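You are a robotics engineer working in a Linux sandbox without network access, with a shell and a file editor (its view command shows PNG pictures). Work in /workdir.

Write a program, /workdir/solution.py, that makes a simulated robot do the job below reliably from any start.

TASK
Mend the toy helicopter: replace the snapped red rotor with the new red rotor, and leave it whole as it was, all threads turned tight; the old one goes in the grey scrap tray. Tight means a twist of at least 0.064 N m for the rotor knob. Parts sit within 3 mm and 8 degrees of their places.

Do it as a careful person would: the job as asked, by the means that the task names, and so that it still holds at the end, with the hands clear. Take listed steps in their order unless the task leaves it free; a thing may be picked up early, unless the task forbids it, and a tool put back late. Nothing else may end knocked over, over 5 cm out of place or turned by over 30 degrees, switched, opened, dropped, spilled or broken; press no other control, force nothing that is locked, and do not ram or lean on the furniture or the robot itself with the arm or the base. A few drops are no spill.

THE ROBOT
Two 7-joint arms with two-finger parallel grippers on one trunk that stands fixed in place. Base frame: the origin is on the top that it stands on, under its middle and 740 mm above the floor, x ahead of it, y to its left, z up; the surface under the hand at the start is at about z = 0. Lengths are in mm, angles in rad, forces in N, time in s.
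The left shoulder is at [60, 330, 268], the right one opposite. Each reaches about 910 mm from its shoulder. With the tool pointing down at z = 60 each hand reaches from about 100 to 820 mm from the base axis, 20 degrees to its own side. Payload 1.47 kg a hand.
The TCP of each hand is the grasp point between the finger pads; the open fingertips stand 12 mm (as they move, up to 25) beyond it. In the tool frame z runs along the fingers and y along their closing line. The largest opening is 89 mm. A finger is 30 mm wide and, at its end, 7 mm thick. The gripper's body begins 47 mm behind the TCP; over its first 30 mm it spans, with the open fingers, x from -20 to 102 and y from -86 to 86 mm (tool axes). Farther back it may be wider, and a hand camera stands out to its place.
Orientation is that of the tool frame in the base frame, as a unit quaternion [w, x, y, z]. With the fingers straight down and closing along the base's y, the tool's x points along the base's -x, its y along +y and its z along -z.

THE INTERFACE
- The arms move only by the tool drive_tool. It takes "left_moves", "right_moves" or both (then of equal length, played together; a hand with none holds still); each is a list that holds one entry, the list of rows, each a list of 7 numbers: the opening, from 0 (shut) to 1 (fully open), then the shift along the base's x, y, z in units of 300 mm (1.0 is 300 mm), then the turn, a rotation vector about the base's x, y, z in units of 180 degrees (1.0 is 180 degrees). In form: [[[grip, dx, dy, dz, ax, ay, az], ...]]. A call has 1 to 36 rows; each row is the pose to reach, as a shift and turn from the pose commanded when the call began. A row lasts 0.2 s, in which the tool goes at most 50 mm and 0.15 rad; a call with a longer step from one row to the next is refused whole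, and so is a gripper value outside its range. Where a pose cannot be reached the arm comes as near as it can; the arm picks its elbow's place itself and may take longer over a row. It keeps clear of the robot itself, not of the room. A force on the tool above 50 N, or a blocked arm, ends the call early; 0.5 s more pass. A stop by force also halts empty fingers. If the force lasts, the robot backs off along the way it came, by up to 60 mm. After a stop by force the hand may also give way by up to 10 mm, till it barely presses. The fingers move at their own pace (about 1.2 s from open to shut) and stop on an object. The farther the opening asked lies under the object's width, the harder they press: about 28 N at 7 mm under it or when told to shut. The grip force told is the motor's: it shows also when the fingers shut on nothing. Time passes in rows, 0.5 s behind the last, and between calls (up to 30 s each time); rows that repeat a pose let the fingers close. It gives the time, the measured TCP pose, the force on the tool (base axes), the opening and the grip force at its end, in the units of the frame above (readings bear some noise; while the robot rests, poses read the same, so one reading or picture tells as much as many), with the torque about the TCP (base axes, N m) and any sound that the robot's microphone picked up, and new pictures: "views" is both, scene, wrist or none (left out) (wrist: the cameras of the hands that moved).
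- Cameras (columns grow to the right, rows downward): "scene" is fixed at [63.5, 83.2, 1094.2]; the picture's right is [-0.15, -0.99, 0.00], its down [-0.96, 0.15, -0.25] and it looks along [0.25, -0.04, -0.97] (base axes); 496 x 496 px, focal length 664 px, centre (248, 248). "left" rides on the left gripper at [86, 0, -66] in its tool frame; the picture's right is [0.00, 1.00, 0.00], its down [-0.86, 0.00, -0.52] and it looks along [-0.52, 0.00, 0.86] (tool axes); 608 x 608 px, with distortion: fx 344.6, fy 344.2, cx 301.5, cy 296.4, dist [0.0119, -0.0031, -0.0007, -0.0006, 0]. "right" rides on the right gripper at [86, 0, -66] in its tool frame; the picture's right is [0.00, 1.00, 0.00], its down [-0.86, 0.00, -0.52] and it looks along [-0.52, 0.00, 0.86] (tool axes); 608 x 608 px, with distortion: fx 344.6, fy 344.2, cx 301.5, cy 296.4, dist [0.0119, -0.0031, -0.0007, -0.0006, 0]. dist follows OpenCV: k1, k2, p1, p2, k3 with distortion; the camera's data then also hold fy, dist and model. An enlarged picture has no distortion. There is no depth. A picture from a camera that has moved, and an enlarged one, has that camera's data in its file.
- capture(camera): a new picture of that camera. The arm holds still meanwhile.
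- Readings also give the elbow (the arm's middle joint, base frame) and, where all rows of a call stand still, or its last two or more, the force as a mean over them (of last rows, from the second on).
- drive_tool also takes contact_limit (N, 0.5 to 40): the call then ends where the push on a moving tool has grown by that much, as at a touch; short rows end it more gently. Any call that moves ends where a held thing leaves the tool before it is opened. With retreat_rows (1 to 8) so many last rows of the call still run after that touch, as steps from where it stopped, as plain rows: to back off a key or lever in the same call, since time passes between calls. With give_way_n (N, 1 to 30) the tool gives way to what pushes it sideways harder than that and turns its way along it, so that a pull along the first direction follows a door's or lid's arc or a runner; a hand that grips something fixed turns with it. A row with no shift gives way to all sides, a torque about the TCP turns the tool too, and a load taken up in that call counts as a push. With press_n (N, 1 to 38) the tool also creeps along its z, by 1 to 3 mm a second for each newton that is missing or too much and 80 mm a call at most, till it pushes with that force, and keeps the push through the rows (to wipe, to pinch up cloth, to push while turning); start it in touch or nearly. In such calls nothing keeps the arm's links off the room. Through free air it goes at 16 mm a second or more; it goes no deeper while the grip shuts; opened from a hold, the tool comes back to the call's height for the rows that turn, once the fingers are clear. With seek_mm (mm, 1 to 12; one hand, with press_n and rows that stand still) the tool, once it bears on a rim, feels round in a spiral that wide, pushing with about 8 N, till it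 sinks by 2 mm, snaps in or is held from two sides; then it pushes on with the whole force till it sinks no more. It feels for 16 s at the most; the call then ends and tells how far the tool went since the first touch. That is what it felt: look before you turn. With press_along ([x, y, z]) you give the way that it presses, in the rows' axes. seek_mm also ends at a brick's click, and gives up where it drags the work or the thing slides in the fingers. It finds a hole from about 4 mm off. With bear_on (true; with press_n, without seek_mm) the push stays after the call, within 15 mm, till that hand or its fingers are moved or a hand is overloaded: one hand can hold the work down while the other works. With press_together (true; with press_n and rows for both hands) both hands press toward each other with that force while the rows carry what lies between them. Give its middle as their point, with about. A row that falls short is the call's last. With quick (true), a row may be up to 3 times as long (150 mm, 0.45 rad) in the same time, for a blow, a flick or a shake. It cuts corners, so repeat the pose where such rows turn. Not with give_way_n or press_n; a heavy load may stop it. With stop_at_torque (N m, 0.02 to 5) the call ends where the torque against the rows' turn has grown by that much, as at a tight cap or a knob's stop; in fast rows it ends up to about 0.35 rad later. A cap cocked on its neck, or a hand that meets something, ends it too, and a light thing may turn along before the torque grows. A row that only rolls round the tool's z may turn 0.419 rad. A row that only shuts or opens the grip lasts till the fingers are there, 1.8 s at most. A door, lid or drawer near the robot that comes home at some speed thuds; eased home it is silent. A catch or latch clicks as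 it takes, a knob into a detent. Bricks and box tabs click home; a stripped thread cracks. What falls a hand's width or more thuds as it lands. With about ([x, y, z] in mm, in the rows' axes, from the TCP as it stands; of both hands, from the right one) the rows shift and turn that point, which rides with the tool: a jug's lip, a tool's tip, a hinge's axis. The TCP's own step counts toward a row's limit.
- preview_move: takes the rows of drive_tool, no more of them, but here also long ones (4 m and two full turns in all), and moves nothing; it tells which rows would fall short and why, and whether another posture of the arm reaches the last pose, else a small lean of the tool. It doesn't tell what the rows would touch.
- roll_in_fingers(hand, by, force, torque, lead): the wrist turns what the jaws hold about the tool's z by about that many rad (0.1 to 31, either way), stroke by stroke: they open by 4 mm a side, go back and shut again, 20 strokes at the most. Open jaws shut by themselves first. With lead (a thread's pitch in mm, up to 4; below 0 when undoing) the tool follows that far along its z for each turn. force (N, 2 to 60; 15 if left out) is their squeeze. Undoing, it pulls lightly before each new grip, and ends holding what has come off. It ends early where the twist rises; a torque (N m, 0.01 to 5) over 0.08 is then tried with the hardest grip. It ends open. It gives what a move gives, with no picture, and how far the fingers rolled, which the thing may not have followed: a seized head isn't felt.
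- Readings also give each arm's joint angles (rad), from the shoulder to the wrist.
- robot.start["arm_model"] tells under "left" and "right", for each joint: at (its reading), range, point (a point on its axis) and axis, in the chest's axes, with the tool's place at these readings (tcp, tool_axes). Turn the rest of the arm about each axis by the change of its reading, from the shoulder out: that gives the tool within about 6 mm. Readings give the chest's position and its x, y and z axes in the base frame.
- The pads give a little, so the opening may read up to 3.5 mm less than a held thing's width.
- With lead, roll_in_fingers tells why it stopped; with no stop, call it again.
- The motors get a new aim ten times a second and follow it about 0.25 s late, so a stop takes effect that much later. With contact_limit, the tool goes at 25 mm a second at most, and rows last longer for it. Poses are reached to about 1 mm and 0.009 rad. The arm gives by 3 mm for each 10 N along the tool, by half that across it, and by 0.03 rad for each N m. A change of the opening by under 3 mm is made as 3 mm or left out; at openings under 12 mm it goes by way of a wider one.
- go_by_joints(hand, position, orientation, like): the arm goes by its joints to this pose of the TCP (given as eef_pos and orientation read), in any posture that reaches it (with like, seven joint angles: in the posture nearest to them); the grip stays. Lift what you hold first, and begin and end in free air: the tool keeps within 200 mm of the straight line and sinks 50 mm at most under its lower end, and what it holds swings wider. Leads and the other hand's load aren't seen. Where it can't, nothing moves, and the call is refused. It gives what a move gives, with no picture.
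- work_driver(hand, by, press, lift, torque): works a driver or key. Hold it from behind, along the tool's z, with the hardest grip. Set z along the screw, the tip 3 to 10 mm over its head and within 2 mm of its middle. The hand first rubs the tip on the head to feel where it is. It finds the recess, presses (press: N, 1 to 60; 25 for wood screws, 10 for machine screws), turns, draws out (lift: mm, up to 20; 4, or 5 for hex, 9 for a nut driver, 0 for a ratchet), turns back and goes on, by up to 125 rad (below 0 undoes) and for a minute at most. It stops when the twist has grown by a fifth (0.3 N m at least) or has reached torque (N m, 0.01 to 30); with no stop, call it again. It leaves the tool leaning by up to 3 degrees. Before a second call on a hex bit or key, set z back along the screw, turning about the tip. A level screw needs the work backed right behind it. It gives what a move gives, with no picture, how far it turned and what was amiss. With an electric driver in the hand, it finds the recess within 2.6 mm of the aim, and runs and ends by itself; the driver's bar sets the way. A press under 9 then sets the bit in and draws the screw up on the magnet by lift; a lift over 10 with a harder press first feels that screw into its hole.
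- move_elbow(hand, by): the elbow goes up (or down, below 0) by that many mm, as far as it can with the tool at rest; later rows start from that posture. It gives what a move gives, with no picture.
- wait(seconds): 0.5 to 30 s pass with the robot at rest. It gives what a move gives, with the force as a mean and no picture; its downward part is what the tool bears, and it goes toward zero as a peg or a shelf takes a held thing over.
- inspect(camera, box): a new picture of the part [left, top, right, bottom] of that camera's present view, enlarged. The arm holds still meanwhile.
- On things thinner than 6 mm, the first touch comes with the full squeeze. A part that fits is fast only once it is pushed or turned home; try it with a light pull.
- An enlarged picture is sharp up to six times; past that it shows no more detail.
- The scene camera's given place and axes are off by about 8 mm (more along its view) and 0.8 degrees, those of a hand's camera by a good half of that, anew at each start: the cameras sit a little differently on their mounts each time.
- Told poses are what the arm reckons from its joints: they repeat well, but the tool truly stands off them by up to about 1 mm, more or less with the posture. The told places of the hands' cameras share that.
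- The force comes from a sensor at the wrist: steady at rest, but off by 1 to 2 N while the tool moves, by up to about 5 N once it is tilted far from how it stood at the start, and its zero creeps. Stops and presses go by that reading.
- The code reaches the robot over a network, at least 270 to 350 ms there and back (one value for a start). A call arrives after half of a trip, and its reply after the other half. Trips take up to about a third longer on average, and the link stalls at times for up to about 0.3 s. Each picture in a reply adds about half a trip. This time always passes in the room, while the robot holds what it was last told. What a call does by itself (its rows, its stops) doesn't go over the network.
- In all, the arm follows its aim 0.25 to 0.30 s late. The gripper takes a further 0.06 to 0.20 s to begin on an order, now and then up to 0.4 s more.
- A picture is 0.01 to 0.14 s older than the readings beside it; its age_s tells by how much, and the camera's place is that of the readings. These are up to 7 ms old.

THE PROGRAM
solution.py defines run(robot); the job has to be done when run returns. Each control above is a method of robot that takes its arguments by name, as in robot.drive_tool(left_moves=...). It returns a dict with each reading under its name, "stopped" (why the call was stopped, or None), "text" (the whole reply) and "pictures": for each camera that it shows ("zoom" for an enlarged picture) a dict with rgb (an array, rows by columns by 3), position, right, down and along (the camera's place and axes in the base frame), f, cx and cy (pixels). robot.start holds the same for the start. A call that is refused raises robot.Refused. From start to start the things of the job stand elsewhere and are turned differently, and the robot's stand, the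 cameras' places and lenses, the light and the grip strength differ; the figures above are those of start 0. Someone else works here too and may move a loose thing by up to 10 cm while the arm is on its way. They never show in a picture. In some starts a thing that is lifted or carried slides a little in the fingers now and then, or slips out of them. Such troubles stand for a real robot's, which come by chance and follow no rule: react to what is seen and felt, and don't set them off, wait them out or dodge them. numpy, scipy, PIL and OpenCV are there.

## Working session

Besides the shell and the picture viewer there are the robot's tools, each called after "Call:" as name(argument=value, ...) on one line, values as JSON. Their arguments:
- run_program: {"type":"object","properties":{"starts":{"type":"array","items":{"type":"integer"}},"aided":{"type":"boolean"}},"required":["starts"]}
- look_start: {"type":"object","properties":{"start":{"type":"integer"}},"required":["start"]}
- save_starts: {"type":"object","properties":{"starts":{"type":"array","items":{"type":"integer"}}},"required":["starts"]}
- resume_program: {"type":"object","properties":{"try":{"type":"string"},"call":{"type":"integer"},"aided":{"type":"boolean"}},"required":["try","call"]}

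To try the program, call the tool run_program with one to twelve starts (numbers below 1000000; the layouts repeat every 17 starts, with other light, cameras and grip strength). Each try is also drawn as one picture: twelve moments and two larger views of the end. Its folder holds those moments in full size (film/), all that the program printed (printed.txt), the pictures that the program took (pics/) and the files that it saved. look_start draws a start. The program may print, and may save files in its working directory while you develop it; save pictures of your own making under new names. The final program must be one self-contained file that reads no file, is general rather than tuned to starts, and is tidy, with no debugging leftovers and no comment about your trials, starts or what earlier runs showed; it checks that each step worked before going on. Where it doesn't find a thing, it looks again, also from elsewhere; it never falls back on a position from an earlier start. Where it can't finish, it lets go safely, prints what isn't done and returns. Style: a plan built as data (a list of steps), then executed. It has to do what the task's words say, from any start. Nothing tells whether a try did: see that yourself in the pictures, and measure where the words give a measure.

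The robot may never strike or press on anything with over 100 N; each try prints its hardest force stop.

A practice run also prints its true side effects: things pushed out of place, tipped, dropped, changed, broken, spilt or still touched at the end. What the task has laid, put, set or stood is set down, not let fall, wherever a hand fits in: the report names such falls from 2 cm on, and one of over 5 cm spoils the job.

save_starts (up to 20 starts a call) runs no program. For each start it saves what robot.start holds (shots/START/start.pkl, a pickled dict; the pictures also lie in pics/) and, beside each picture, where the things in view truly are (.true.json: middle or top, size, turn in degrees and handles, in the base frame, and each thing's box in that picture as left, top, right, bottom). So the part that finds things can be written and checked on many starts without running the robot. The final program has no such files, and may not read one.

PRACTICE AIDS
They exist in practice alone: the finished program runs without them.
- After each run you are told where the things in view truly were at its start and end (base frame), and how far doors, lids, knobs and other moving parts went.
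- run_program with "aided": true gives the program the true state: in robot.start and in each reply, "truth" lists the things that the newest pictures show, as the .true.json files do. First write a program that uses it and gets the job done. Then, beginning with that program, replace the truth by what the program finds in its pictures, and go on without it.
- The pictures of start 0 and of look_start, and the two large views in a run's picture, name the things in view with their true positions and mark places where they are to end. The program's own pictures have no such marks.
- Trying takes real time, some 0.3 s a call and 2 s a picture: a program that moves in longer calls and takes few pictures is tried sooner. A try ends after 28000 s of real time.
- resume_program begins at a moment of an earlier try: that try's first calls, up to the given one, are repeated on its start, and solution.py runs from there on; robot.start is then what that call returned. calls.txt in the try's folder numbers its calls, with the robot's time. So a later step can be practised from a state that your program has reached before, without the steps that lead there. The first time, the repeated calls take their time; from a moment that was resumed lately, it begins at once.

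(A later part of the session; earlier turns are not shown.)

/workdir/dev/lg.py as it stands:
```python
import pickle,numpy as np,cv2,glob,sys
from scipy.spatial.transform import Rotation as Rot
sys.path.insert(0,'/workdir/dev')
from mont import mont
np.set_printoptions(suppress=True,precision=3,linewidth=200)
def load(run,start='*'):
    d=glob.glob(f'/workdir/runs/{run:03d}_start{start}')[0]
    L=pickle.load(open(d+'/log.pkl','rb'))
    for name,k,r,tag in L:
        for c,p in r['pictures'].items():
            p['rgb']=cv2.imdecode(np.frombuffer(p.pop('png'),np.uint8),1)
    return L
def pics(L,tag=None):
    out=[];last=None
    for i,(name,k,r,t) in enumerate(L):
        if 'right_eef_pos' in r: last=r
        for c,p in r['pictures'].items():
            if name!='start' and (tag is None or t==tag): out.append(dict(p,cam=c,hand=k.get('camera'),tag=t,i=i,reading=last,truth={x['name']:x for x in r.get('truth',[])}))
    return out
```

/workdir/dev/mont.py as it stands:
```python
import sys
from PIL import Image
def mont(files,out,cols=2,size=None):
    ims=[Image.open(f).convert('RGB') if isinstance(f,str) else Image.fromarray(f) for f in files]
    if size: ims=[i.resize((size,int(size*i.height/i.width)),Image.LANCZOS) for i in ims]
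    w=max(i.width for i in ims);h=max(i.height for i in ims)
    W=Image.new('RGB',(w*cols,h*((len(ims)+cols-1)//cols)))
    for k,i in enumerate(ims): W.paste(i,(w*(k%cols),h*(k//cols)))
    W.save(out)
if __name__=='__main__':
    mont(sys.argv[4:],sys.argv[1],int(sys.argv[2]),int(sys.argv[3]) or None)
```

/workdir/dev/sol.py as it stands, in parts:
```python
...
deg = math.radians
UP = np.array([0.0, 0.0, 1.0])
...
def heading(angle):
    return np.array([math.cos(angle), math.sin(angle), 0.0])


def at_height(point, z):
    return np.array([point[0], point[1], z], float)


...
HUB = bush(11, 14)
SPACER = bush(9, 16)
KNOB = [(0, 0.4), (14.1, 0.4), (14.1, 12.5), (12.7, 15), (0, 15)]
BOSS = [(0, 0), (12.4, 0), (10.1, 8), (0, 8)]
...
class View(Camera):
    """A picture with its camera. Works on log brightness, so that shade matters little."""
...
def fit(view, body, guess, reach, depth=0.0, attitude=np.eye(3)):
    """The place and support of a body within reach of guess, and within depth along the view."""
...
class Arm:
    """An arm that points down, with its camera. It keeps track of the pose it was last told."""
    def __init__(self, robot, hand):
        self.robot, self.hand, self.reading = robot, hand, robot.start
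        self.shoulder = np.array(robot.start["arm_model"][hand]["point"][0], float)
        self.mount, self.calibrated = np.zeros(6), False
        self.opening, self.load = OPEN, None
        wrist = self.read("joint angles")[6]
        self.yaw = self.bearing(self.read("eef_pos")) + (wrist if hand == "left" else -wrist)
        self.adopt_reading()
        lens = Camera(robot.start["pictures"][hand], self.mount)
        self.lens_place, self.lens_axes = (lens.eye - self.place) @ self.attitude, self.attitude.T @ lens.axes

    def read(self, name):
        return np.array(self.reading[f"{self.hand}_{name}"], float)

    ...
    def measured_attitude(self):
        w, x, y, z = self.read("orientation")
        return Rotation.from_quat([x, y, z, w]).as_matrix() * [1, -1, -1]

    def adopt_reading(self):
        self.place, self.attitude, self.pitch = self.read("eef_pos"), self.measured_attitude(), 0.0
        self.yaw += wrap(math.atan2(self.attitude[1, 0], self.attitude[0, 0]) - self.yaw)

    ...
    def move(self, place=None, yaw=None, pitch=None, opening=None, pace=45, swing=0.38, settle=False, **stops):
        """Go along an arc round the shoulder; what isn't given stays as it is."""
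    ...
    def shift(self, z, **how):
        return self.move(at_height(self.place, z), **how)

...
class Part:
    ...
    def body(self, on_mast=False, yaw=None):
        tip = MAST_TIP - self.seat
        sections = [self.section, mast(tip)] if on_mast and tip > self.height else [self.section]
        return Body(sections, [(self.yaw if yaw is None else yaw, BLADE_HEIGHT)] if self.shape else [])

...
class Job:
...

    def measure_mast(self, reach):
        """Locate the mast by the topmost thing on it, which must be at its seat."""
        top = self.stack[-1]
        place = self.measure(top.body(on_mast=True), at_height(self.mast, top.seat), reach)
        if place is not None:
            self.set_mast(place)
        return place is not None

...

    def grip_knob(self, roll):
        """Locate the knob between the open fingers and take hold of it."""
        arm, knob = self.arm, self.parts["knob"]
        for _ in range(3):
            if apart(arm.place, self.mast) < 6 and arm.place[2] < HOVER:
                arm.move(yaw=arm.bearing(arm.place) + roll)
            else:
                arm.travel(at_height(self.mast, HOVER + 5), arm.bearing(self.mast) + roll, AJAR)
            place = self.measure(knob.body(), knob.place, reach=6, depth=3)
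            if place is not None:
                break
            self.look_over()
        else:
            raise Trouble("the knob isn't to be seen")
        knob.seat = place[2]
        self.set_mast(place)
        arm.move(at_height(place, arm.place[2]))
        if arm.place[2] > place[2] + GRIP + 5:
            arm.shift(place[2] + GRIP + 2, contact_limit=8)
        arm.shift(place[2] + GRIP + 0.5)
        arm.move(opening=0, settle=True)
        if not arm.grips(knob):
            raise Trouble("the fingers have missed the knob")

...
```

```bash
cd /workdir/dev; cat > e8.py <<'E'
from lg import *
L=load(15,0)
m=L[0][2]['arm_model']['right']
for k in m: print(k,np.round(m[k],3).tolist())
for i in (144,145,146,148,150,157): print(L[i][2]['right_eef_pos'],L[i][2]['right_joint angles'],L[i][2]['right_elbow'])
L=load(15,7)
for i,(n,k,r,t) in enumerate(L):
    if 'mount the new' in t and 'close_on' in t: print(i,r['right_eef_pos'],r['right_joint angles'],r['right_elbow'])
import json,glob
for s in range(17):
    f=glob.glob(f'/workdir/shots/{s}/pics/*scene.true.json')
    T=json.load(open(f[0])) if f else None
    if T is None: continue
    T=T if isinstance(T,list) else T.get('things',T)
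    d={t['name']:t for t in T}
    print(s,[(n[:9],[int(v) for v in t.get('centre',t.get('top',[0,0,0]))[:2]],int(t.get('yaw',0))) for n,t in d.items() if any(w in n for w in('new','knob','tray'))])
E
python3 e8.py | cut -c1-420
```

```text
at [1.608, -0.73, -0.954, 2.007, -0.575, 1.605, -2.366]
range [[-3.054, 3.054], [-2.025, 2.059], [-3.054, 3.054], [-0.052, 3.159], [-3.054, 3.054], [-1.658, 3.107], [-3.054, 3.054]]
point [[60.0, -330.0, 0.0], [60.0, -330.0, 0.0], [67.3, -525.2, 218.4], [109.3, -501.0, 238.7], [381.6, -293.0, 315.3], [381.6, -293.0, 315.3], [435.9, -239.8, 218.2]]
axis [[0.0, 0.0, 1.0], [-0.999, -0.037, 0.0], [0.025, -0.666, 0.745], [-0.6, 0.586, 0.544], [0.714, 0.7, 0.034], [-0.7, 0.714, 0.0], [-0.001, -0.0, -1.0]]Traceback (most recent call last):
  File "/workdir/dev/e8.py", line 4, in <module>
    for k in m: print(k,np.round(m[k],3).tolist())
                        ~~~~~~~~^^^^^^^^
    return _wrapfunc(a, 'round', decimals=decimals, out=out)
    return _wrapit(obj, method, *args, **kwds)
    result = getattr(arr, method)(*args, **kwds)
numpy._core._exceptions._UFuncOutputCastingError: Cannot cast ufunc 'multiply' output from dtype('float64') to dtype('bool') with casting rule 'same_kind'
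```

```bash
cd /workdir/dev; sed -i 's/^for k in m: print.*/print(m)/' e8.py; python3 e8.py | cut -c1-900
```

```text
{'at': [1.60815, -0.72955, -0.95435, 2.00748, -0.57509, 1.60535, -2.36597], 'range': [[-3.05433, 3.05433], [-2.02458, 2.05949], [-3.05433, 3.05433], [-0.05236, 3.15905], [-3.05433, 3.05433], [-1.65806, 3.10669], [-3.05433, 3.05433]], 'point': [[60.0, -330.0, 0.0], [60.0, -330.0, 0.0], [67.3, -525.2, 218.4], [109.3, -501.0, 238.7], [381.6, -293.0, 315.3], [381.6, -293.0, 315.3], [435.9, -239.8, 218.2]], 'axis': [[0.0, 0.0, 1.0], [-0.9993, -0.0374, 0.0], [0.0249, -0.6661, 0.7454], [-0.6005, 0.5862, 0.5439], [0.7137, 0.6997, 0.0339], [-0.7001, 0.7141, 0.0003], [-0.0006, -0.0002, -1.0]], 'slides': [False, False, False, False, False, False, False], 'tcp': [435.8, -239.8, 68.4], 'tool_axes': [[-1.0, 0.0002, 0.0006], [0.0002, 1.0, -0.0002], [-0.0006, -0.0002, -1.0]]}
[200.1, -179.4, 174.6] [0.641, -1.011, 0.168, 2.93, 0.155, 1.22, 1.988] [-121.9, -454.9, 467.0]
[200.0, -179.9, 57.1] [0.667, -0.67, 0.257, 3.154, 0.257, 0.658, 1.974] [-60.0, -408.0, 529.2]
[200.3, -180.0, 37.2] [0.595, -0.546, 0.391, 3.159, 0.396, 0.531, 1.897] [-43.1, -376.0, 543.9]
[199.8, -179.9, 31.9] [0.597, -0.508, 0.393, 3.163, 0.4, 0.49, 1.895] [-34.1, -370.0, 547.9]
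[200.1, -179.8, 30.1] [0.595, -0.492, 0.394, 3.163, 0.403, 0.475, 1.895] [-30.8, -367.1, 549.0]
[200.1, -179.8, 30.1] [0.595, -0.492, 0.394, 3.163, 0.403, 0.475, 1.895] [-30.8, -367.1, 549.0]
254 [235.7, -415.5, 63.6] [-0.117, -0.822, -0.557, 3.159, -0.564, 0.808, 1.957] [-126.1, -335.8, 500.0]
255 [236.0, -414.9, 31.9] [0.031, -0.653, -0.834, 3.157, -0.846, 0.642, 2.112] [-88.9, -374.0, 522.0]
256 [236.0, -414.8, 31.9] [0.03, -0.654, -0.833, 3.159, -0.846, 0.642, 2.112] [-89.0, -373.1, 522.1]
0 [('new red r', [351, -154], -81), ('rotor kno', [159, -38], -122), ('heli tray', [347, 234], -98), ('grey scra', [347, 234], -98), ('cream spa', [351, -154], -81)]
1 [('new red r', [294, -145], -99), ('rotor kno', [214, 77], -104), ('grey scra', [276, 414], -105), ('cream spa', [294, -145], -99)]
2 [('new red r', [334, -196], -92), ('rotor kno', [199, 61], -143), ('heli tray', [374, 358], -86), ('grey scra', [374, 358], -86), ('cream spa', [334, -196], -92)]
3 [('new red r', [309, -196], -88), ('rotor kno', [225, 58], -97), ('heli tray', [277, 375], -56), ('grey scra', [277, 375], -56), ('cream spa', [309, -196], -88)]
4 [('new red r', [363, -134], -89), ('rotor kno', [256, 128], -141), ('heli tray', [344, 447], -93), ('grey scra', [344, 447], -93), ('cream spa', [363, -134], -89)]
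5 [('new red r', [355, -229], -74), ('rotor kno', [223, 93], -41), ('heli tray', [314, 368], -80), ('grey scra', [314, 368], -80), ('cream spa', [355, -229], -74)]
6 [('new red r', [248, -143], -90), ('rotor kno', [259, 93], -94), ('heli tray', [269, 405], -101), ('cream spa', [248, -143], -90), ('grey scra', [269, 405], -101)]
7 [('new red r', [236, -415], -112), ('rotor kno', [194, -210], -107), ('heli tray', [199, 146], -78), ('cream spa', [236, -415], -112), ('grey scra', [199, 146], -78)]
8 [('new red r', [279, -242], -99), ('rotor kno', [168, -19], -122), ('heli tray', [298, 309], -76), ('grey scra', [298, 309], -76), ('cream spa', [279, -242], -99)]
9 [('new red r', [351, -71], -80), ('rotor kno', [227, 162], -103), ('heli tray', [334, 443], -74), ('cream spa', [351, -71], -80), ('grey scra', [334, 443], -74)]
10 [('new red r', [345, -62], -109), ('rotor kno', [272, 150], -73), ('heli tray', [362, 433], -104), ('grey scra', [362, 433], -104), ('cream spa', [345, -62], -109)]
11 [('new red r', [292, -210], -96), ('rotor kno', [243, 135], -156), ('heli tray', [259, 368], -84), ('grey scra', [259, 368], -84), ('cream spa', [292, -210], -96)]
12 [('new red r', [358, -123], -101), ('rotor kno', [314, 115], -112), ('heli tray', [304, 484], -83), ('cream spa', [358, -123], -101), ('grey scra', [304, 484], -83)]
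13 [('new red r', [306, -100], -91), ('rotor kno', [344, 95], -69), ('heli tray', [321, 425], -99), ('cream spa', [306, -100], -91), ('grey scra', [321, 425], -99)]
14 [('new red r', [320, -52], -91), ('rotor kno', [230, 138], -166), ('heli tray', [325, 452], -97), ('grey scra', [325, 452], -97), ('cream spa', [320, -52], -91)]
15 [('new red r', [287, -114], -84), ('rotor kno', [183, 81], -64), ('grey scra', [243, 477], -64), ('cream spa', [287, -114], -84)]
16 [('new red r', [384, -108], -73), ('rotor kno', [357, 121], -62), ('heli tray', [338, 392], -108), ('grey scra', [338, 392], -108), ('cream spa', [384, -108], -73)]
```

```bash
cd /workdir/dev; for s in 7 16; do sed -n '/== loosen/,/== unscrew/p' ../runs/015_start$s/printed.txt | grep turn_knob; sed -n '/== screw the knob/,/== turn both/p' ../runs/015_start$s/printed.txt | cut -c1-130 | tail -42; done
```

```text
      49 turn_knob True z 135.9 F [-1.9, 1.4, 12.6] Tz -0.02 w 28.1
      372 turn_knob True z 142.4 F [1.8, -0.7, 5.8] Tz 0.01 w 27.7
      376 fit ([204.2, -210.1, 115.3], 0.43) guess [204.1, -209.7, 115.7]
      381 turn_knob False z 142.8 F [0.2, -1.7, 0.5] Tz -0.01 w 27.1
      385 fit ([205.0, -209.4, 115.1], 0.44) guess [204.2, -210.1, 115.3]
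      390 turn_knob True z 142.0 F [1.7, -1.5, 7.5] Tz 0.00 w 27.7
      394 fit ([205.8, -210.4, 114.1], 0.43) guess [205.0, -209.4, 115.1]
      399 turn_knob False z 141.3 F [-0.1, -1.6, -0.2] Tz -0.01 w 27.7
      403 fit ([207.9, -209.0, 113.9], 0.44) guess [205.8, -210.4, 114.1]
      408 turn_knob False z 141.5 F [0.2, -1.5, 0.1] Tz 0.00 w 28.1
      412 fit ([208.5, -207.9, 113.9], 0.43) guess [207.9, -209.0, 113.9]
      417 turn_knob True z 140.5 F [1.8, -0.3, 5.6] Tz 0.01 w 28.1
      421 fit ([209.3, -209.4, 113.2], 0.43) guess [208.5, -207.9, 113.9]
      426 turn_knob True z 140.5 F [2.4, -2.1, 7.5] Tz 0.01 w 27.7
      430 fit ([210.5, -210.6, 112.2], 0.43) guess [209.3, -209.4, 113.2]
      435 turn_knob True z 139.4 F [1.9, -3.3, 9.6] Tz 0.01 w 27.7
      439 fit ([211.6, -211.6, 112.0], 0.42) guess [210.5, -210.6, 112.2]
      444 turn_knob True z 138.1 F [0.7, -1.0, 7.9] Tz 0.01 w 27.1
      448 fit ([212.1, -213.1, 111.1], 0.42) guess [211.6, -211.6, 112.0]
      453 turn_knob False z 137.2 F [0.4, -1.4, -0.7] Tz -0.01 w 27.7
   truth: helicopter [226, -176, 61] y-105 t0; new [216, -212, 73] y94 t0; spacer [216, -212, 88] y-112 t0; yellow [216, -212, 103
== tighten the knob call 456 t 794.0
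      457 fit ([216.8, -212.5, 110.5], 0.45) guess [212.1, -213.1, 111.1]
      462 turn_knob True z 134.7 F [-2.1, -2.7, 13.9] Tz 0.07 w 28.1
      464 turn_knob True z 134.6 F [-2.1, -2.7, 13.9] Tz 0.08 w 28.1
      466 turn_knob True z 134.4 F [-1.6, -2.5, 13.2] Tz 0.10 w 27.7
      468 turn_knob True z 134.3 F [-0.8, 0.0, 12.9] Tz 0.11 w 27.7
      470 turn_knob True z 133.4 F [-0.3, 0.1, 11.8] Tz 0.05 w 27.7
      472 turn_knob True z 133.0 F [0.3, 0.0, 10.0] Tz 0.05 w 27.1
      474 turn_knob True z 133.0 F [0.7, -3.0, 9.9] Tz 0.07 w 27.1
      476 turn_knob True z 133.2 F [2.7, -0.1, 9.0] Tz 0.03 w 27.1
      478 turn_knob True z 133.1 F [-1.6, -2.8, 10.6] Tz 0.09 w 27.1
      480 turn_knob True z 133.1 F [-0.6, -1.3, 10.4] Tz 0.13 w 27.1
   truth: helicopter [237, -180, 61] y-121 t0; new [217, -212, 73] y78 t0; spacer [218, -212, 88] y-127 t0; yellow [218, -212, 103
== stand the helicopter as it stood call 483 t 829.9
      485 fit ([217.8, -212.4, 110.5], 0.36) guess [216.8, -212.5, 110.5]
      486 read_yaws None nose 238.4 new rotor 257.2 yellow rotor 343.4
      488 fit ([217.8, -212.7, 110.3], 0.43) guess [217.8, -212.4, 110.5]
      494 turn_knob True z 138.2 F [0.6, -1.2, 1.9] Tz -0.05 w 28.1
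      499 fit ([218.6, -213.0, 110.3], 0.33) guess [217.8, -212.7, 110.3]
      500 read_yaws None nose 252.6 new rotor 92.1 yellow rotor 177.3
   truth: helicopter [229, -177, 61] y-107 t0; new [218, -213, 73] y92 t0; spacer [219, -213, 88] y-113 t0; yellow [219, -213, 103
== turn both rotors true call 501 t 851.0
      53 turn_knob True z 138.1 F [-0.9, -4.0, 15.7] Tz -0.01 w 28.1
== screw the knob down call 380 t 672.5
      381 fit ([358.8, 114.3, 116.3], 0.43) guess [358.6, 114.3, 116.7]
      386 turn_knob False z 142.7 F [0.1, -1.2, 0.3] Tz 0.02 w 27.2
      390 fit ([359.9, 114.9, 115.4], 0.43) guess [358.8, 114.3, 116.3]
      395 turn_knob True z 143.0 F [-2.1, -1.4, 9.2] Tz 0.03 w 27.6
      399 fit ([359.9, 114.1, 114.8], 0.44) guess [359.9, 114.9, 115.4]
      404 turn_knob True z 142.3 F [-0.9, -1.8, 9.2] Tz 0.02 w 27.6
      408 fit ([359.6, 113.4, 114.1], 0.44) guess [359.9, 114.1, 114.8]
      413 turn_knob True z 141.3 F [-0.9, -1.2, 8.6] Tz 0.03 w 27.6
      417 fit ([359.4, 112.5, 113.4], 0.45) guess [359.6, 113.4, 114.1]
      422 turn_knob True z 140.5 F [-0.5, -1.7, 9.0] Tz 0.03 w 28.1
      426 fit ([358.6, 112.3, 112.8], 0.43) guess [359.4, 112.5, 113.4]
      431 turn_knob False z 140.5 F [0.7, -1.4, 2.1] Tz 0.01 w 28.1
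      435 fit ([359.5, 112.6, 112.8], 0.42) guess [358.6, 112.3, 112.8]
      440 turn_knob True z 139.4 F [-0.3, -1.1, 8.5] Tz 0.03 w 27.6
      444 fit ([359.3, 112.5, 111.9], 0.44) guess [359.5, 112.6, 112.8]
      449 turn_knob True z 138.3 F [-0.9, -1.8, 9.1] Tz 0.03 w 27.6
      453 fit ([359.1, 112.7, 111.4], 0.43) guess [359.3, 112.5, 111.9]
      458 turn_knob False z 138.8 F [-0.1, -1.4, 0.7] Tz 0.01 w 28.1
   truth: helicopter [339, 145, 61] y-55 t0; new [360, 113, 73] y148 t0; spacer [360, 114, 88] y-56 t0; yellow [359, 114, 103] y52
== tighten the knob call 461 t 831.2
      462 fit ([359.6, 113.3, 111.4], 0.42) guess [359.1, 112.7, 111.4]
      467 turn_knob True z 138.8 F [-3.1, -4.1, 17.1] Tz 0.06 w 27.6
      469 turn_knob True z 138.7 F [-0.5, -1.2, 13.7] Tz 0.09 w 27.6
      471 turn_knob True z 138.6 F [-0.4, -1.7, 14.0] Tz 0.11 w 27.6
      473 turn_knob True z 138.5 F [-0.1, -1.8, 14.3] Tz 0.12 w 27.6
      475 turn_knob True z 138.3 F [0.3, -0.6, 13.4] Tz 0.13 w 27.6
   truth: helicopter [340, 145, 61] y-57 t0; new [360, 113, 73] y146 t0; spacer [360, 114, 88] y-58 t0; yellow [359, 114, 103] y50
== stand the helicopter as it stood call 478 t 853.9
      480 fit ([359.9, 113.2, 111.4], 0.33) guess [359.6, 113.3, 111.4]
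      481 read_yaws None nose 301.6 new rotor 145.4 yellow rotor 49.0
   truth: helicopter [340, 145, 61] y-57 t0; new [360, 113, 73] y146 t0; spacer [360, 114, 88] y-58 t0; yellow [359, 114, 103] y50
== turn both rotors true call 482 t 856.7
```

```bash
cd /workdir/dev; cat > t4.py <<'E'

def run(robot):
    arm = Arm(robot, "right")
    def show(s): print(s, arm.read("eef_pos"), arm.read("joint angles"), arm.read("elbow"))
    for b in (45, -25):
        for down in (0, 60, 120):
            p = at_height(arm.shoulder + 240 * heading(deg(b)), 100)
            arm.move(at_height(arm.place, 200)); arm.adopt_reading(); arm.move(at_height(p, 200), deg(b)); arm.adopt_reading(); arm.move(p); arm.adopt_reading()
            if down:
                arm.reading = robot.move_elbow(hand="right", by=-60); arm.adopt_reading()
            show(f"b {b} down {down}")
            arm.shift(33); arm.adopt_reading()
            for r in (200, 180, 160, 140):
                q = at_height(arm.shoulder + r * heading(deg(b)), 33)
                arm.move(q, pace=10, settle=True); miss = arm.read("eef_pos") - q; arm.adopt_reading()
                show(f"   r {r} miss {np.round(miss,1)} tilt {math.degrees(math.acos(arm.measured_attitude()[2,2])):.1f}")
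                if np.linalg.norm(miss) > 5: break
E
cat sol.py t4.py > ../solution.py
```

```text
(no output)
```

Call:
run_program(starts=[0], aided=true)

```text
start 0: the program ran to its end; ended at 79 s after 46 calls; force stops 0; side effects: none; picture: runs/016_start0/film.png
truly, at the start (base frame, mm): toy helicopter middle [178.0, -7.0, 61.0], turned -122.0 degrees; new red rotor middle [351.0, -154.0, 11.0], turned -81.0 degrees; yellow rotor middle [159.0, -38.0, 103.0], turned -14.0 degrees; rotor knob middle [159.0, -38.0, 119.0], turned -122.0 degrees; snapped red rotor middle [162.0, -23.0, 73.0], turned -102.0 degrees; heli tray left top [347.0, 234.0, 4.0], turned -98.0 degrees; teal painting t-shirt middle [563.0, 170.0, 37.0], its own corners (two of the hem, then the upper outer ends) [[483.0, 171.0, 2.0], [557.0, 182.0, 1.0], [612.0, 77.0, 1.0], [509.0, 253.0, 1.0]], the middle of its top edge [647.0, 157.0, 5.0], 19% lying open; grey scrap tray middle [347.0, 234.0, 10.0], turned -98.0 degrees; helicopter leaflet middle [614.0, -196.0, 133.0], turned -95.0 degrees; cream spares tray middle [351.0, -154.0, 7.0], turned -81.0 degrees
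truly, at the end (base frame, mm): toy helicopter middle [178.0, -7.0, 61.0], turned -122.0 degrees; new red rotor middle [351.0, -154.0, 11.0], turned -81.0 degrees; yellow rotor middle [159.0, -38.0, 103.0], turned -14.0 degrees; rotor knob middle [159.0, -38.0, 119.0], turned -122.0 degrees; snapped red rotor middle [162.0, -23.0, 73.0], turned -102.0 degrees; heli tray left top [347.0, 234.0, 4.0], turned -98.0 degrees; teal painting t-shirt middle [563.0, 170.0, 37.0], its own corners (two of the hem, then the upper outer ends) [[483.0, 171.0, 2.0], [557.0, 182.0, 1.0], [612.0, 77.0, 1.0], [509.0, 253.0, 1.0]], the middle of its top edge [647.0, 157.0, 5.0], 19% lying open; cream spares tray middle [351.0, -154.0, 7.0], turned -81.0 degrees; grey scrap tray middle [347.0, 234.0, 10.0], turned -98.0 degrees; helicopter leaflet middle [614.0, -196.0, 133.0], turned -95.0 degrees
   356.1]
   r 200 miss [-0.4  1.3 -0.1] tilt 0.5 [ 201.  -187.3   32.9] [ 1.686 -1.29  -1.408  3.077 -1.396  1.297  0.836] [ 143.1 -600.9  358.1]
   r 180 miss [ 0.3 -0.4  0.4] tilt 0.3 [ 187.6 -203.1   33.4] [ 1.532 -1.337 -1.381  3.152 -1.381  1.33   0.757] [ 101.2 -614.   345.9]
   r 160 miss [11.4  9.9 -0.1] tilt 0.2 [ 184.5 -207.    32.9] [ 1.545 -1.583 -1.48   3.159 -1.477  1.581  0.778] [ 104.9 -623.9  269. ]
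b 45 down 120 [ 228.3 -160.1  100.7] [ 2.004 -1.648 -1.204  2.869 -1.237  1.74   0.955] [ 228.1 -575.9  264. ]
   r 200 miss [ 0.3  0.9 -0.1] tilt 0.3 [ 201.7 -187.7   32.9] [ 1.73  -1.648 -1.517  3.063 -1.525  1.649  0.86 ] [ 158.1 -609.9  248.9]
   r 180 miss [ 0.1 -0.1  0.6] tilt 0.3 [ 187.4 -202.8   33.6] [ 1.583 -1.651 -1.508  3.145 -1.51   1.649  0.794] [ 116.  -622.   247.9]
   r 160 miss [9.1 9.6 0.6] tilt 0.2 [ 182.2 -207.3   33.6] [ 1.555 -1.847 -1.581  3.164 -1.576  1.85   0.787] [ 108.  -613.2  187.9]
b -25 down 0 [ 277.6 -430.1   99.8] [ 0.806 -1.681 -1.213  2.859 -1.248  1.778  0.972] [-108.1 -575.8  253.9]
   r 200 miss [0.7 0.7 0.2] tilt 0.3 [ 242.  -413.8   33.2] [ 0.513 -1.689 -1.527  3.067 -1.541  1.691  0.873] [-167.9 -518.9  236. ]
   r 180 miss [-0.  -0.4  0.1] tilt 0.3 [ 223.1 -406.5   33.1] [ 0.377 -1.688 -1.522  3.135 -1.517  1.689  0.806] [-190.9 -486.1  236. ]
   r 160 miss [13.  -6.6  0.2] tilt 0.3 [ 218.  -404.2   33.2] [ 0.33  -1.824 -1.58   3.159 -1.569  1.824  0.784] [-190.9 -471.1  193.9]
b -25 down 60 [ 277.2 -431.6  100.4] [ 0.789 -1.696 -1.21   2.871 -1.258  1.782  0.963] [-112.  -573.   250.3]
   r 200 miss [ 1.   0.2 -0.1] tilt 0.2 [ 242.3 -414.3   32.9] [ 0.513 -1.695 -1.529  3.065 -1.541  1.695  0.869] [-168.  -518.1  234.1]
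   r 180 miss [-0.  -0.8 -0.1] tilt 0.2 [ 223.1 -406.9   32.9] [ 0.361 -1.691 -1.527  3.143 -1.529  1.689  0.799] [-194.  -482.   235.1]
   r 160 miss [12.2 -6.1  0.1] tilt 0.3 [ 217.2 -403.7   33.1] [ 0.335 -1.838 -1.581  3.161 -1.574  1.843  0.792] [-189.1 -473.1  189.8]
b -25 down 120 [ 277.2 -431.3  100.4] [ 0.798 -1.696 -1.21   2.868 -1.258  1.787  0.97 ] [-109.9 -574.1  249.9]
   r 200 miss [0.7 0.7 0.5] tilt 0.3 [ 242.  -413.8   33.5] [ 0.513 -1.639 -1.511  3.065 -1.52   1.644  0.871] [-169.1 -519.1  251. ]
   r 180 miss [-0.1 -0.3 -0.1] tilt 0.4 [ 223.  -406.4   32.9] [ 0.36  -1.644 -1.51   3.142 -1.504  1.639  0.794] [-195.  -481.9  250.2]
   r 160 miss [12.  -5.8  0.1] tilt 0.5 [ 217.  -403.4   33.1] [ 0.33  -1.84  -1.581  3.159 -1.567  1.843  0.785] [-190.1 -470.9  190.1]
```

```bash
cd /workdir/dev; cat > v11.py <<'E'
from lg import *
from sol import *
import re
from multiprocessing import Pool
NAMES={58:('boss',BOSS,None),66:('red',HUB,1),80:('spacer',SPACER,None),96:('yellow',HUB,1),111:('knob',KNOB,None)}
def work(a):
    run,s=a
    L=load(run,s); out=[]
    txt=open(f'/workdir/runs/{run:03d}_start{s}/printed.txt').read()
    fits={int(m[0]):(np.array(eval(m[1])),float(m[2])) for m in re.findall(r'(\d+) fit \((\[.*?\]), ([-\d.]+)\)',txt)}
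    rng=np.random.default_rng(s)
    for p in pics(L):
        if p['cam']!='zoom' or p['i'] not in fits: continue
        place,sc=fits[p['i']]; tag=p['tag']
        if sc<0.2 or 'grip_knob' in tag or 'calibrate' in tag: continue
        v=View(p,np.zeros(6))
        def part(seat):
            n,sec,sh=NAMES[seat]; t=[x for k,x in p['truth'].items() if (n=='yellow' and 'yellow' in k) or (n=='red' and 'red' in k and abs(x['centre'][2]-73)<3)]
            return Part(n,sec,seat,sh,yaw=deg(t[0]['yaw']) if t else 0.)
        if 'measure_mast' in tag:
            seat=int(round(place[2]))
            if seat not in NAMES: continue
            q,s0=fit(v,part(seat).body(True),place,10,8)
            seats=sorted(NAMES); i=seats.index(seat); alt={}
            for j in (i-1,i+1):
                if 0<=j<5: alt[NAMES[seats[j]][0]]=round(float(fit(v,part(seats[j]).body(True),q+(seats[j]-seat)*UP,4)[1]),2)
            sh=[round(float(fit(v,part(seat).body(True),q+d*heading(rng.uniform(0,6.3)),6)[1]),2) for d in (12,16,22)]
            out.append(f"{s} {p['i']} z{p['reading'][p['hand']+'_eef_pos'][2]:.0f} mast {NAMES[seat][0]} true {sc:.2f}/{s0:.2f} alt {alt} shifted {sh}")
        elif 'sight' in tag:
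            n=[k for k in ('knob','yellow','spacer','new','snapped') if k in tag.split(':')[0]][0]
            pt=part({'knob':111,'yellow':96,'spacer':80}.get(n,66))
            q,s0=fit(v,pt.body(),place,10,8)
            sh=[round(float(fit(v,pt.body(),q+d*heading(rng.uniform(0,6.3)),8,5)[1]),2) for d in (15,20,26)]
            out.append(f"{s} {p['i']} table {n} true {sc:.2f}/{s0:.2f} shifted {sh}")
    return out
if __name__=='__main__':
    with Pool(2) as P:
        for o in P.map(work,[(15,9),(15,16),(15,7)]): print('\n'.join(o))
E
OMP_NUM_THREADS=1 timeout 560 python3 v11.py | sort -k4,5 | cut -c1-130
```

```text
16 168 table knob true 0.38/0.38 shifted [0.08, 0.05, 0.06]
16 359 table knob true 0.37/0.37 shifted [0.12, 0.02, 0.06]
7 164 table knob true 0.29/0.28 shifted [0.09, 0.09, 0.06]
7 345 table knob true 0.29/0.28 shifted [0.12, 0.03, 0.05]
9 164 table knob true 0.26/0.26 shifted [0.02, 0.02, 0.02]
9 386 table knob true 0.26/0.25 shifted [0.08, 0.04, 0.04]
16 283 z170 mast boss true 0.31/0.34 alt {'red': 0.1} shifted [0.11, 0.09, 0.1]
7 260 z170 mast boss true 0.21/0.21 alt {'red': 0.12} shifted [0.04, 0.02, 0.06]
9 307 z170 mast boss true 0.29/0.29 alt {'red': 0.1} shifted [0.08, 0.04, 0.02]
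16 43 z240 mast knob true 0.32/0.33 alt {'yellow': 0.04} shifted [0.09, 0.02, 0.05]
16 480 z240 mast knob true 0.33/0.33 alt {'yellow': 0.05} shifted [0.07, 0.04, 0.07]
16 483 z240 mast knob true 0.35/0.35 alt {'yellow': 0.04} shifted [0.08, 0.08, 0.05]
7 39 z240 mast knob true 0.31/0.30 alt {'yellow': 0.08} shifted [0.02, 0.04, 0.04]
9 41 z240 mast knob true 0.28/0.28 alt {'yellow': 0.07} shifted [0.04, 0.02, 0.06]
9 514 z241 mast knob true 0.26/0.26 alt {'yellow': 0.07} shifted [0.08, 0.04, 0.03]
9 517 z240 mast knob true 0.28/0.28 alt {'yellow': 0.07} shifted [0.07, 0.02, 0.06]
16 241 z240 mast red true 0.40/0.42 alt {'boss': 0.21, 'spacer': 0.17} shifted [0.11, 0.04, 0.04]
16 245 z160 mast red true 0.34/0.34 alt {'boss': 0.21, 'spacer': 0.13} shifted [0.1, 0.03, 0.06]
16 298 z160 mast red true 0.34/0.36 alt {'boss': 0.17, 'spacer': 0.09} shifted [0.11, 0.08, 0.09]
16 301 z240 mast red true 0.34/0.34 alt {'boss': 0.21, 'spacer': 0.12} shifted [0.08, 0.03, 0.06]
16 313 z170 mast red true 0.35/0.35 alt {'boss': 0.23, 'spacer': 0.07} shifted [0.06, 0.04, 0.03]
7 219 z240 mast red true 0.40/0.32 alt {'boss': 0.19, 'spacer': 0.14} shifted [0.13, 0.03, 0.04]
7 223 z160 mast red true 0.37/0.36 alt {'boss': 0.16, 'spacer': 0.12} shifted [0.03, 0.06, 0.06]
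7 274 z160 mast red true 0.41/0.39 alt {'boss': 0.14, 'spacer': 0.11} shifted [0.11, 0.05, 0.05]
7 277 z240 mast red true 0.41/0.38 alt {'boss': 0.22, 'spacer': 0.14} shifted [0.11, 0.05, 0.05]
7 287 z239 mast red true 0.44/0.36 alt {'boss': 0.21, 'spacer': 0.12} shifted [0.09, 0.03, 0.05]
7 299 z170 mast red true 0.40/0.39 alt {'boss': 0.22, 'spacer': 0.09} shifted [0.07, 0.06, 0.05]
9 265 z240 mast red true 0.34/0.35 alt {'boss': 0.23, 'spacer': 0.15} shifted [0.09, 0.07, 0.04]
9 269 z160 mast red true 0.39/0.37 alt {'boss': 0.2, 'spacer': 0.12} shifted [0.1, 0.03, 0.05]
9 323 z159 mast red true 0.34/0.34 alt {'boss': 0.2, 'spacer': 0.09} shifted [0.08, 0.05, 0.05]
9 326 z240 mast red true 0.37/0.34 alt {'boss': 0.22, 'spacer': 0.11} shifted [0.06, 0.12, 0.06]
9 338 z170 mast red true 0.39/0.37 alt {'boss': 0.23, 'spacer': 0.08} shifted [0.08, 0.05, 0.03]
16 197 z240 mast spacer true 0.37/0.37 alt {'red': 0.26, 'yellow': 0.07} shifted [0.14, 0.04, 0.04]
16 200 z160 mast spacer true 0.37/0.39 alt {'red': 0.26, 'yellow': 0.1} shifted [0.05, 0.05, 0.03]
16 327 z160 mast spacer true 0.37/0.37 alt {'red': 0.21, 'yellow': 0.09} shifted [0.16, 0.05, 0.05]
16 339 z170 mast spacer true 0.38/0.38 alt {'red': 0.19, 'yellow': 0.06} shifted [0.12, 0.08, 0.08]
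7 194 z239 mast spacer true 0.37/0.36 alt {'red': 0.25, 'yellow': 0.1} shifted [0.12, 0.14, 0.04]
7 197 z159 mast spacer true 0.41/0.40 alt {'red': 0.23, 'yellow': 0.08} shifted [0.1, 0.12, 0.07]
7 314 z160 mast spacer true 0.48/0.46 alt {'red': 0.23, 'yellow': 0.09} shifted [0.14, 0.15, 0.03]
7 326 z170 mast spacer true 0.44/0.41 alt {'red': 0.13, 'yellow': 0.11} shifted [0.04, 0.03, 0.07]
9 221 z240 mast spacer true 0.43/0.42 alt {'red': 0.32, 'yellow': 0.08} shifted [0.06, 0.04, 0.07]
9 224 z160 mast spacer true 0.46/0.45 alt {'red': 0.29, 'yellow': 0.11} shifted [0.05, 0.11, 0.11]
9 354 z160 mast spacer true 0.35/0.35 alt {'red': 0.2, 'yellow': 0.1} shifted [0.11, 0.05, 0.05]
9 366 z170 mast spacer true 0.35/0.35 alt {'red': 0.25, 'yellow': 0.07} shifted [0.12, 0.12, 0.05]
16 172 z239 mast yellow true 0.43/0.43 alt {'spacer': 0.1, 'knob': 0.05} shifted [0.04, 0.05, 0.06]
16 175 z160 mast yellow true 0.41/0.42 alt {'spacer': 0.12, 'knob': 0.06} shifted [0.06, 0.07, 0.05]
16 355 z160 mast yellow true 0.39/0.39 alt {'spacer': 0.1, 'knob': 0.04} shifted [0.08, 0.06, 0.05]
16 367 z170 mast yellow true 0.39/0.38 alt {'spacer': 0.13, 'knob': 0.03} shifted [0.06, 0.05, 0.05]
7 168 z240 mast yellow true 0.44/0.44 alt {'spacer': 0.13, 'knob': 0.05} shifted [0.13, 0.03, 0.05]
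7 171 z160 mast yellow true 0.44/0.43 alt {'spacer': 0.11, 'knob': 0.05} shifted [0.06, 0.06, 0.05]
7 341 z160 mast yellow true 0.47/0.46 alt {'spacer': 0.11, 'knob': 0.04} shifted [0.06, 0.06, 0.04]
7 353 z170 mast yellow true 0.45/0.45 alt {'spacer': 0.13, 'knob': 0.04} shifted [0.06, 0.06, 0.07]
9 168 z240 mast yellow true 0.45/0.44 alt {'spacer': 0.12, 'knob': 0.08} shifted [0.06, 0.07, 0.05]
9 171 z160 mast yellow true 0.46/0.46 alt {'spacer': 0.13, 'knob': 0.03} shifted [0.06, 0.04, 0.03]
9 382 z160 mast yellow true 0.43/0.45 alt {'spacer': 0.12, 'knob': 0.03} shifted [0.06, 0.05, 0.04]
9 394 z170 mast yellow true 0.38/0.38 alt {'spacer': 0.12, 'knob': 0.03} shifted [0.05, 0.06, 0.06]
16 275 table new true 0.39/0.37 shifted [0.05, 0.03, 0.04]
7 252 table new true 0.45/0.43 shifted [0.05, 0.05, 0.09]
9 299 table new true 0.40/0.38 shifted [0.08, 0.05, 0.04]
16 219 table spacer true 0.51/0.51 shifted [0.05, 0.04, 0.06]
16 305 table spacer true 0.52/0.52 shifted [0.12, 0.04, 0.04]
7 215 table spacer true 0.50/0.49 shifted [0.08, 0.05, 0.05]
7 291 table spacer true 0.50/0.49 shifted [0.06, 0.04, 0.05]
9 243 table spacer true 0.48/0.48 shifted [0.19, 0.05, 0.04]
9 330 table spacer true 0.47/0.46 shifted [0.04, 0.05, 0.04]
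16 193 table yellow true 0.44/0.44 shifted [0.11, 0.11, 0.05]
16 331 table yellow true 0.45/0.45 shifted [0.06, 0.06, 0.1]
7 190 table yellow true 0.50/0.50 shifted [0.08, 0.06, 0.06]
7 318 table yellow true 0.46/0.46 shifted [0.09, 0.08, 0.06]
9 197 table yellow true 0.43/0.43 shifted [0.04, 0.08, 0.06]
9 217 table yellow true 0.37/0.37 shifted [0.09, 0.06, 0.04]
9 358 table yellow true 0.40/0.40 shifted [0.09, 0.07, 0.04]
```

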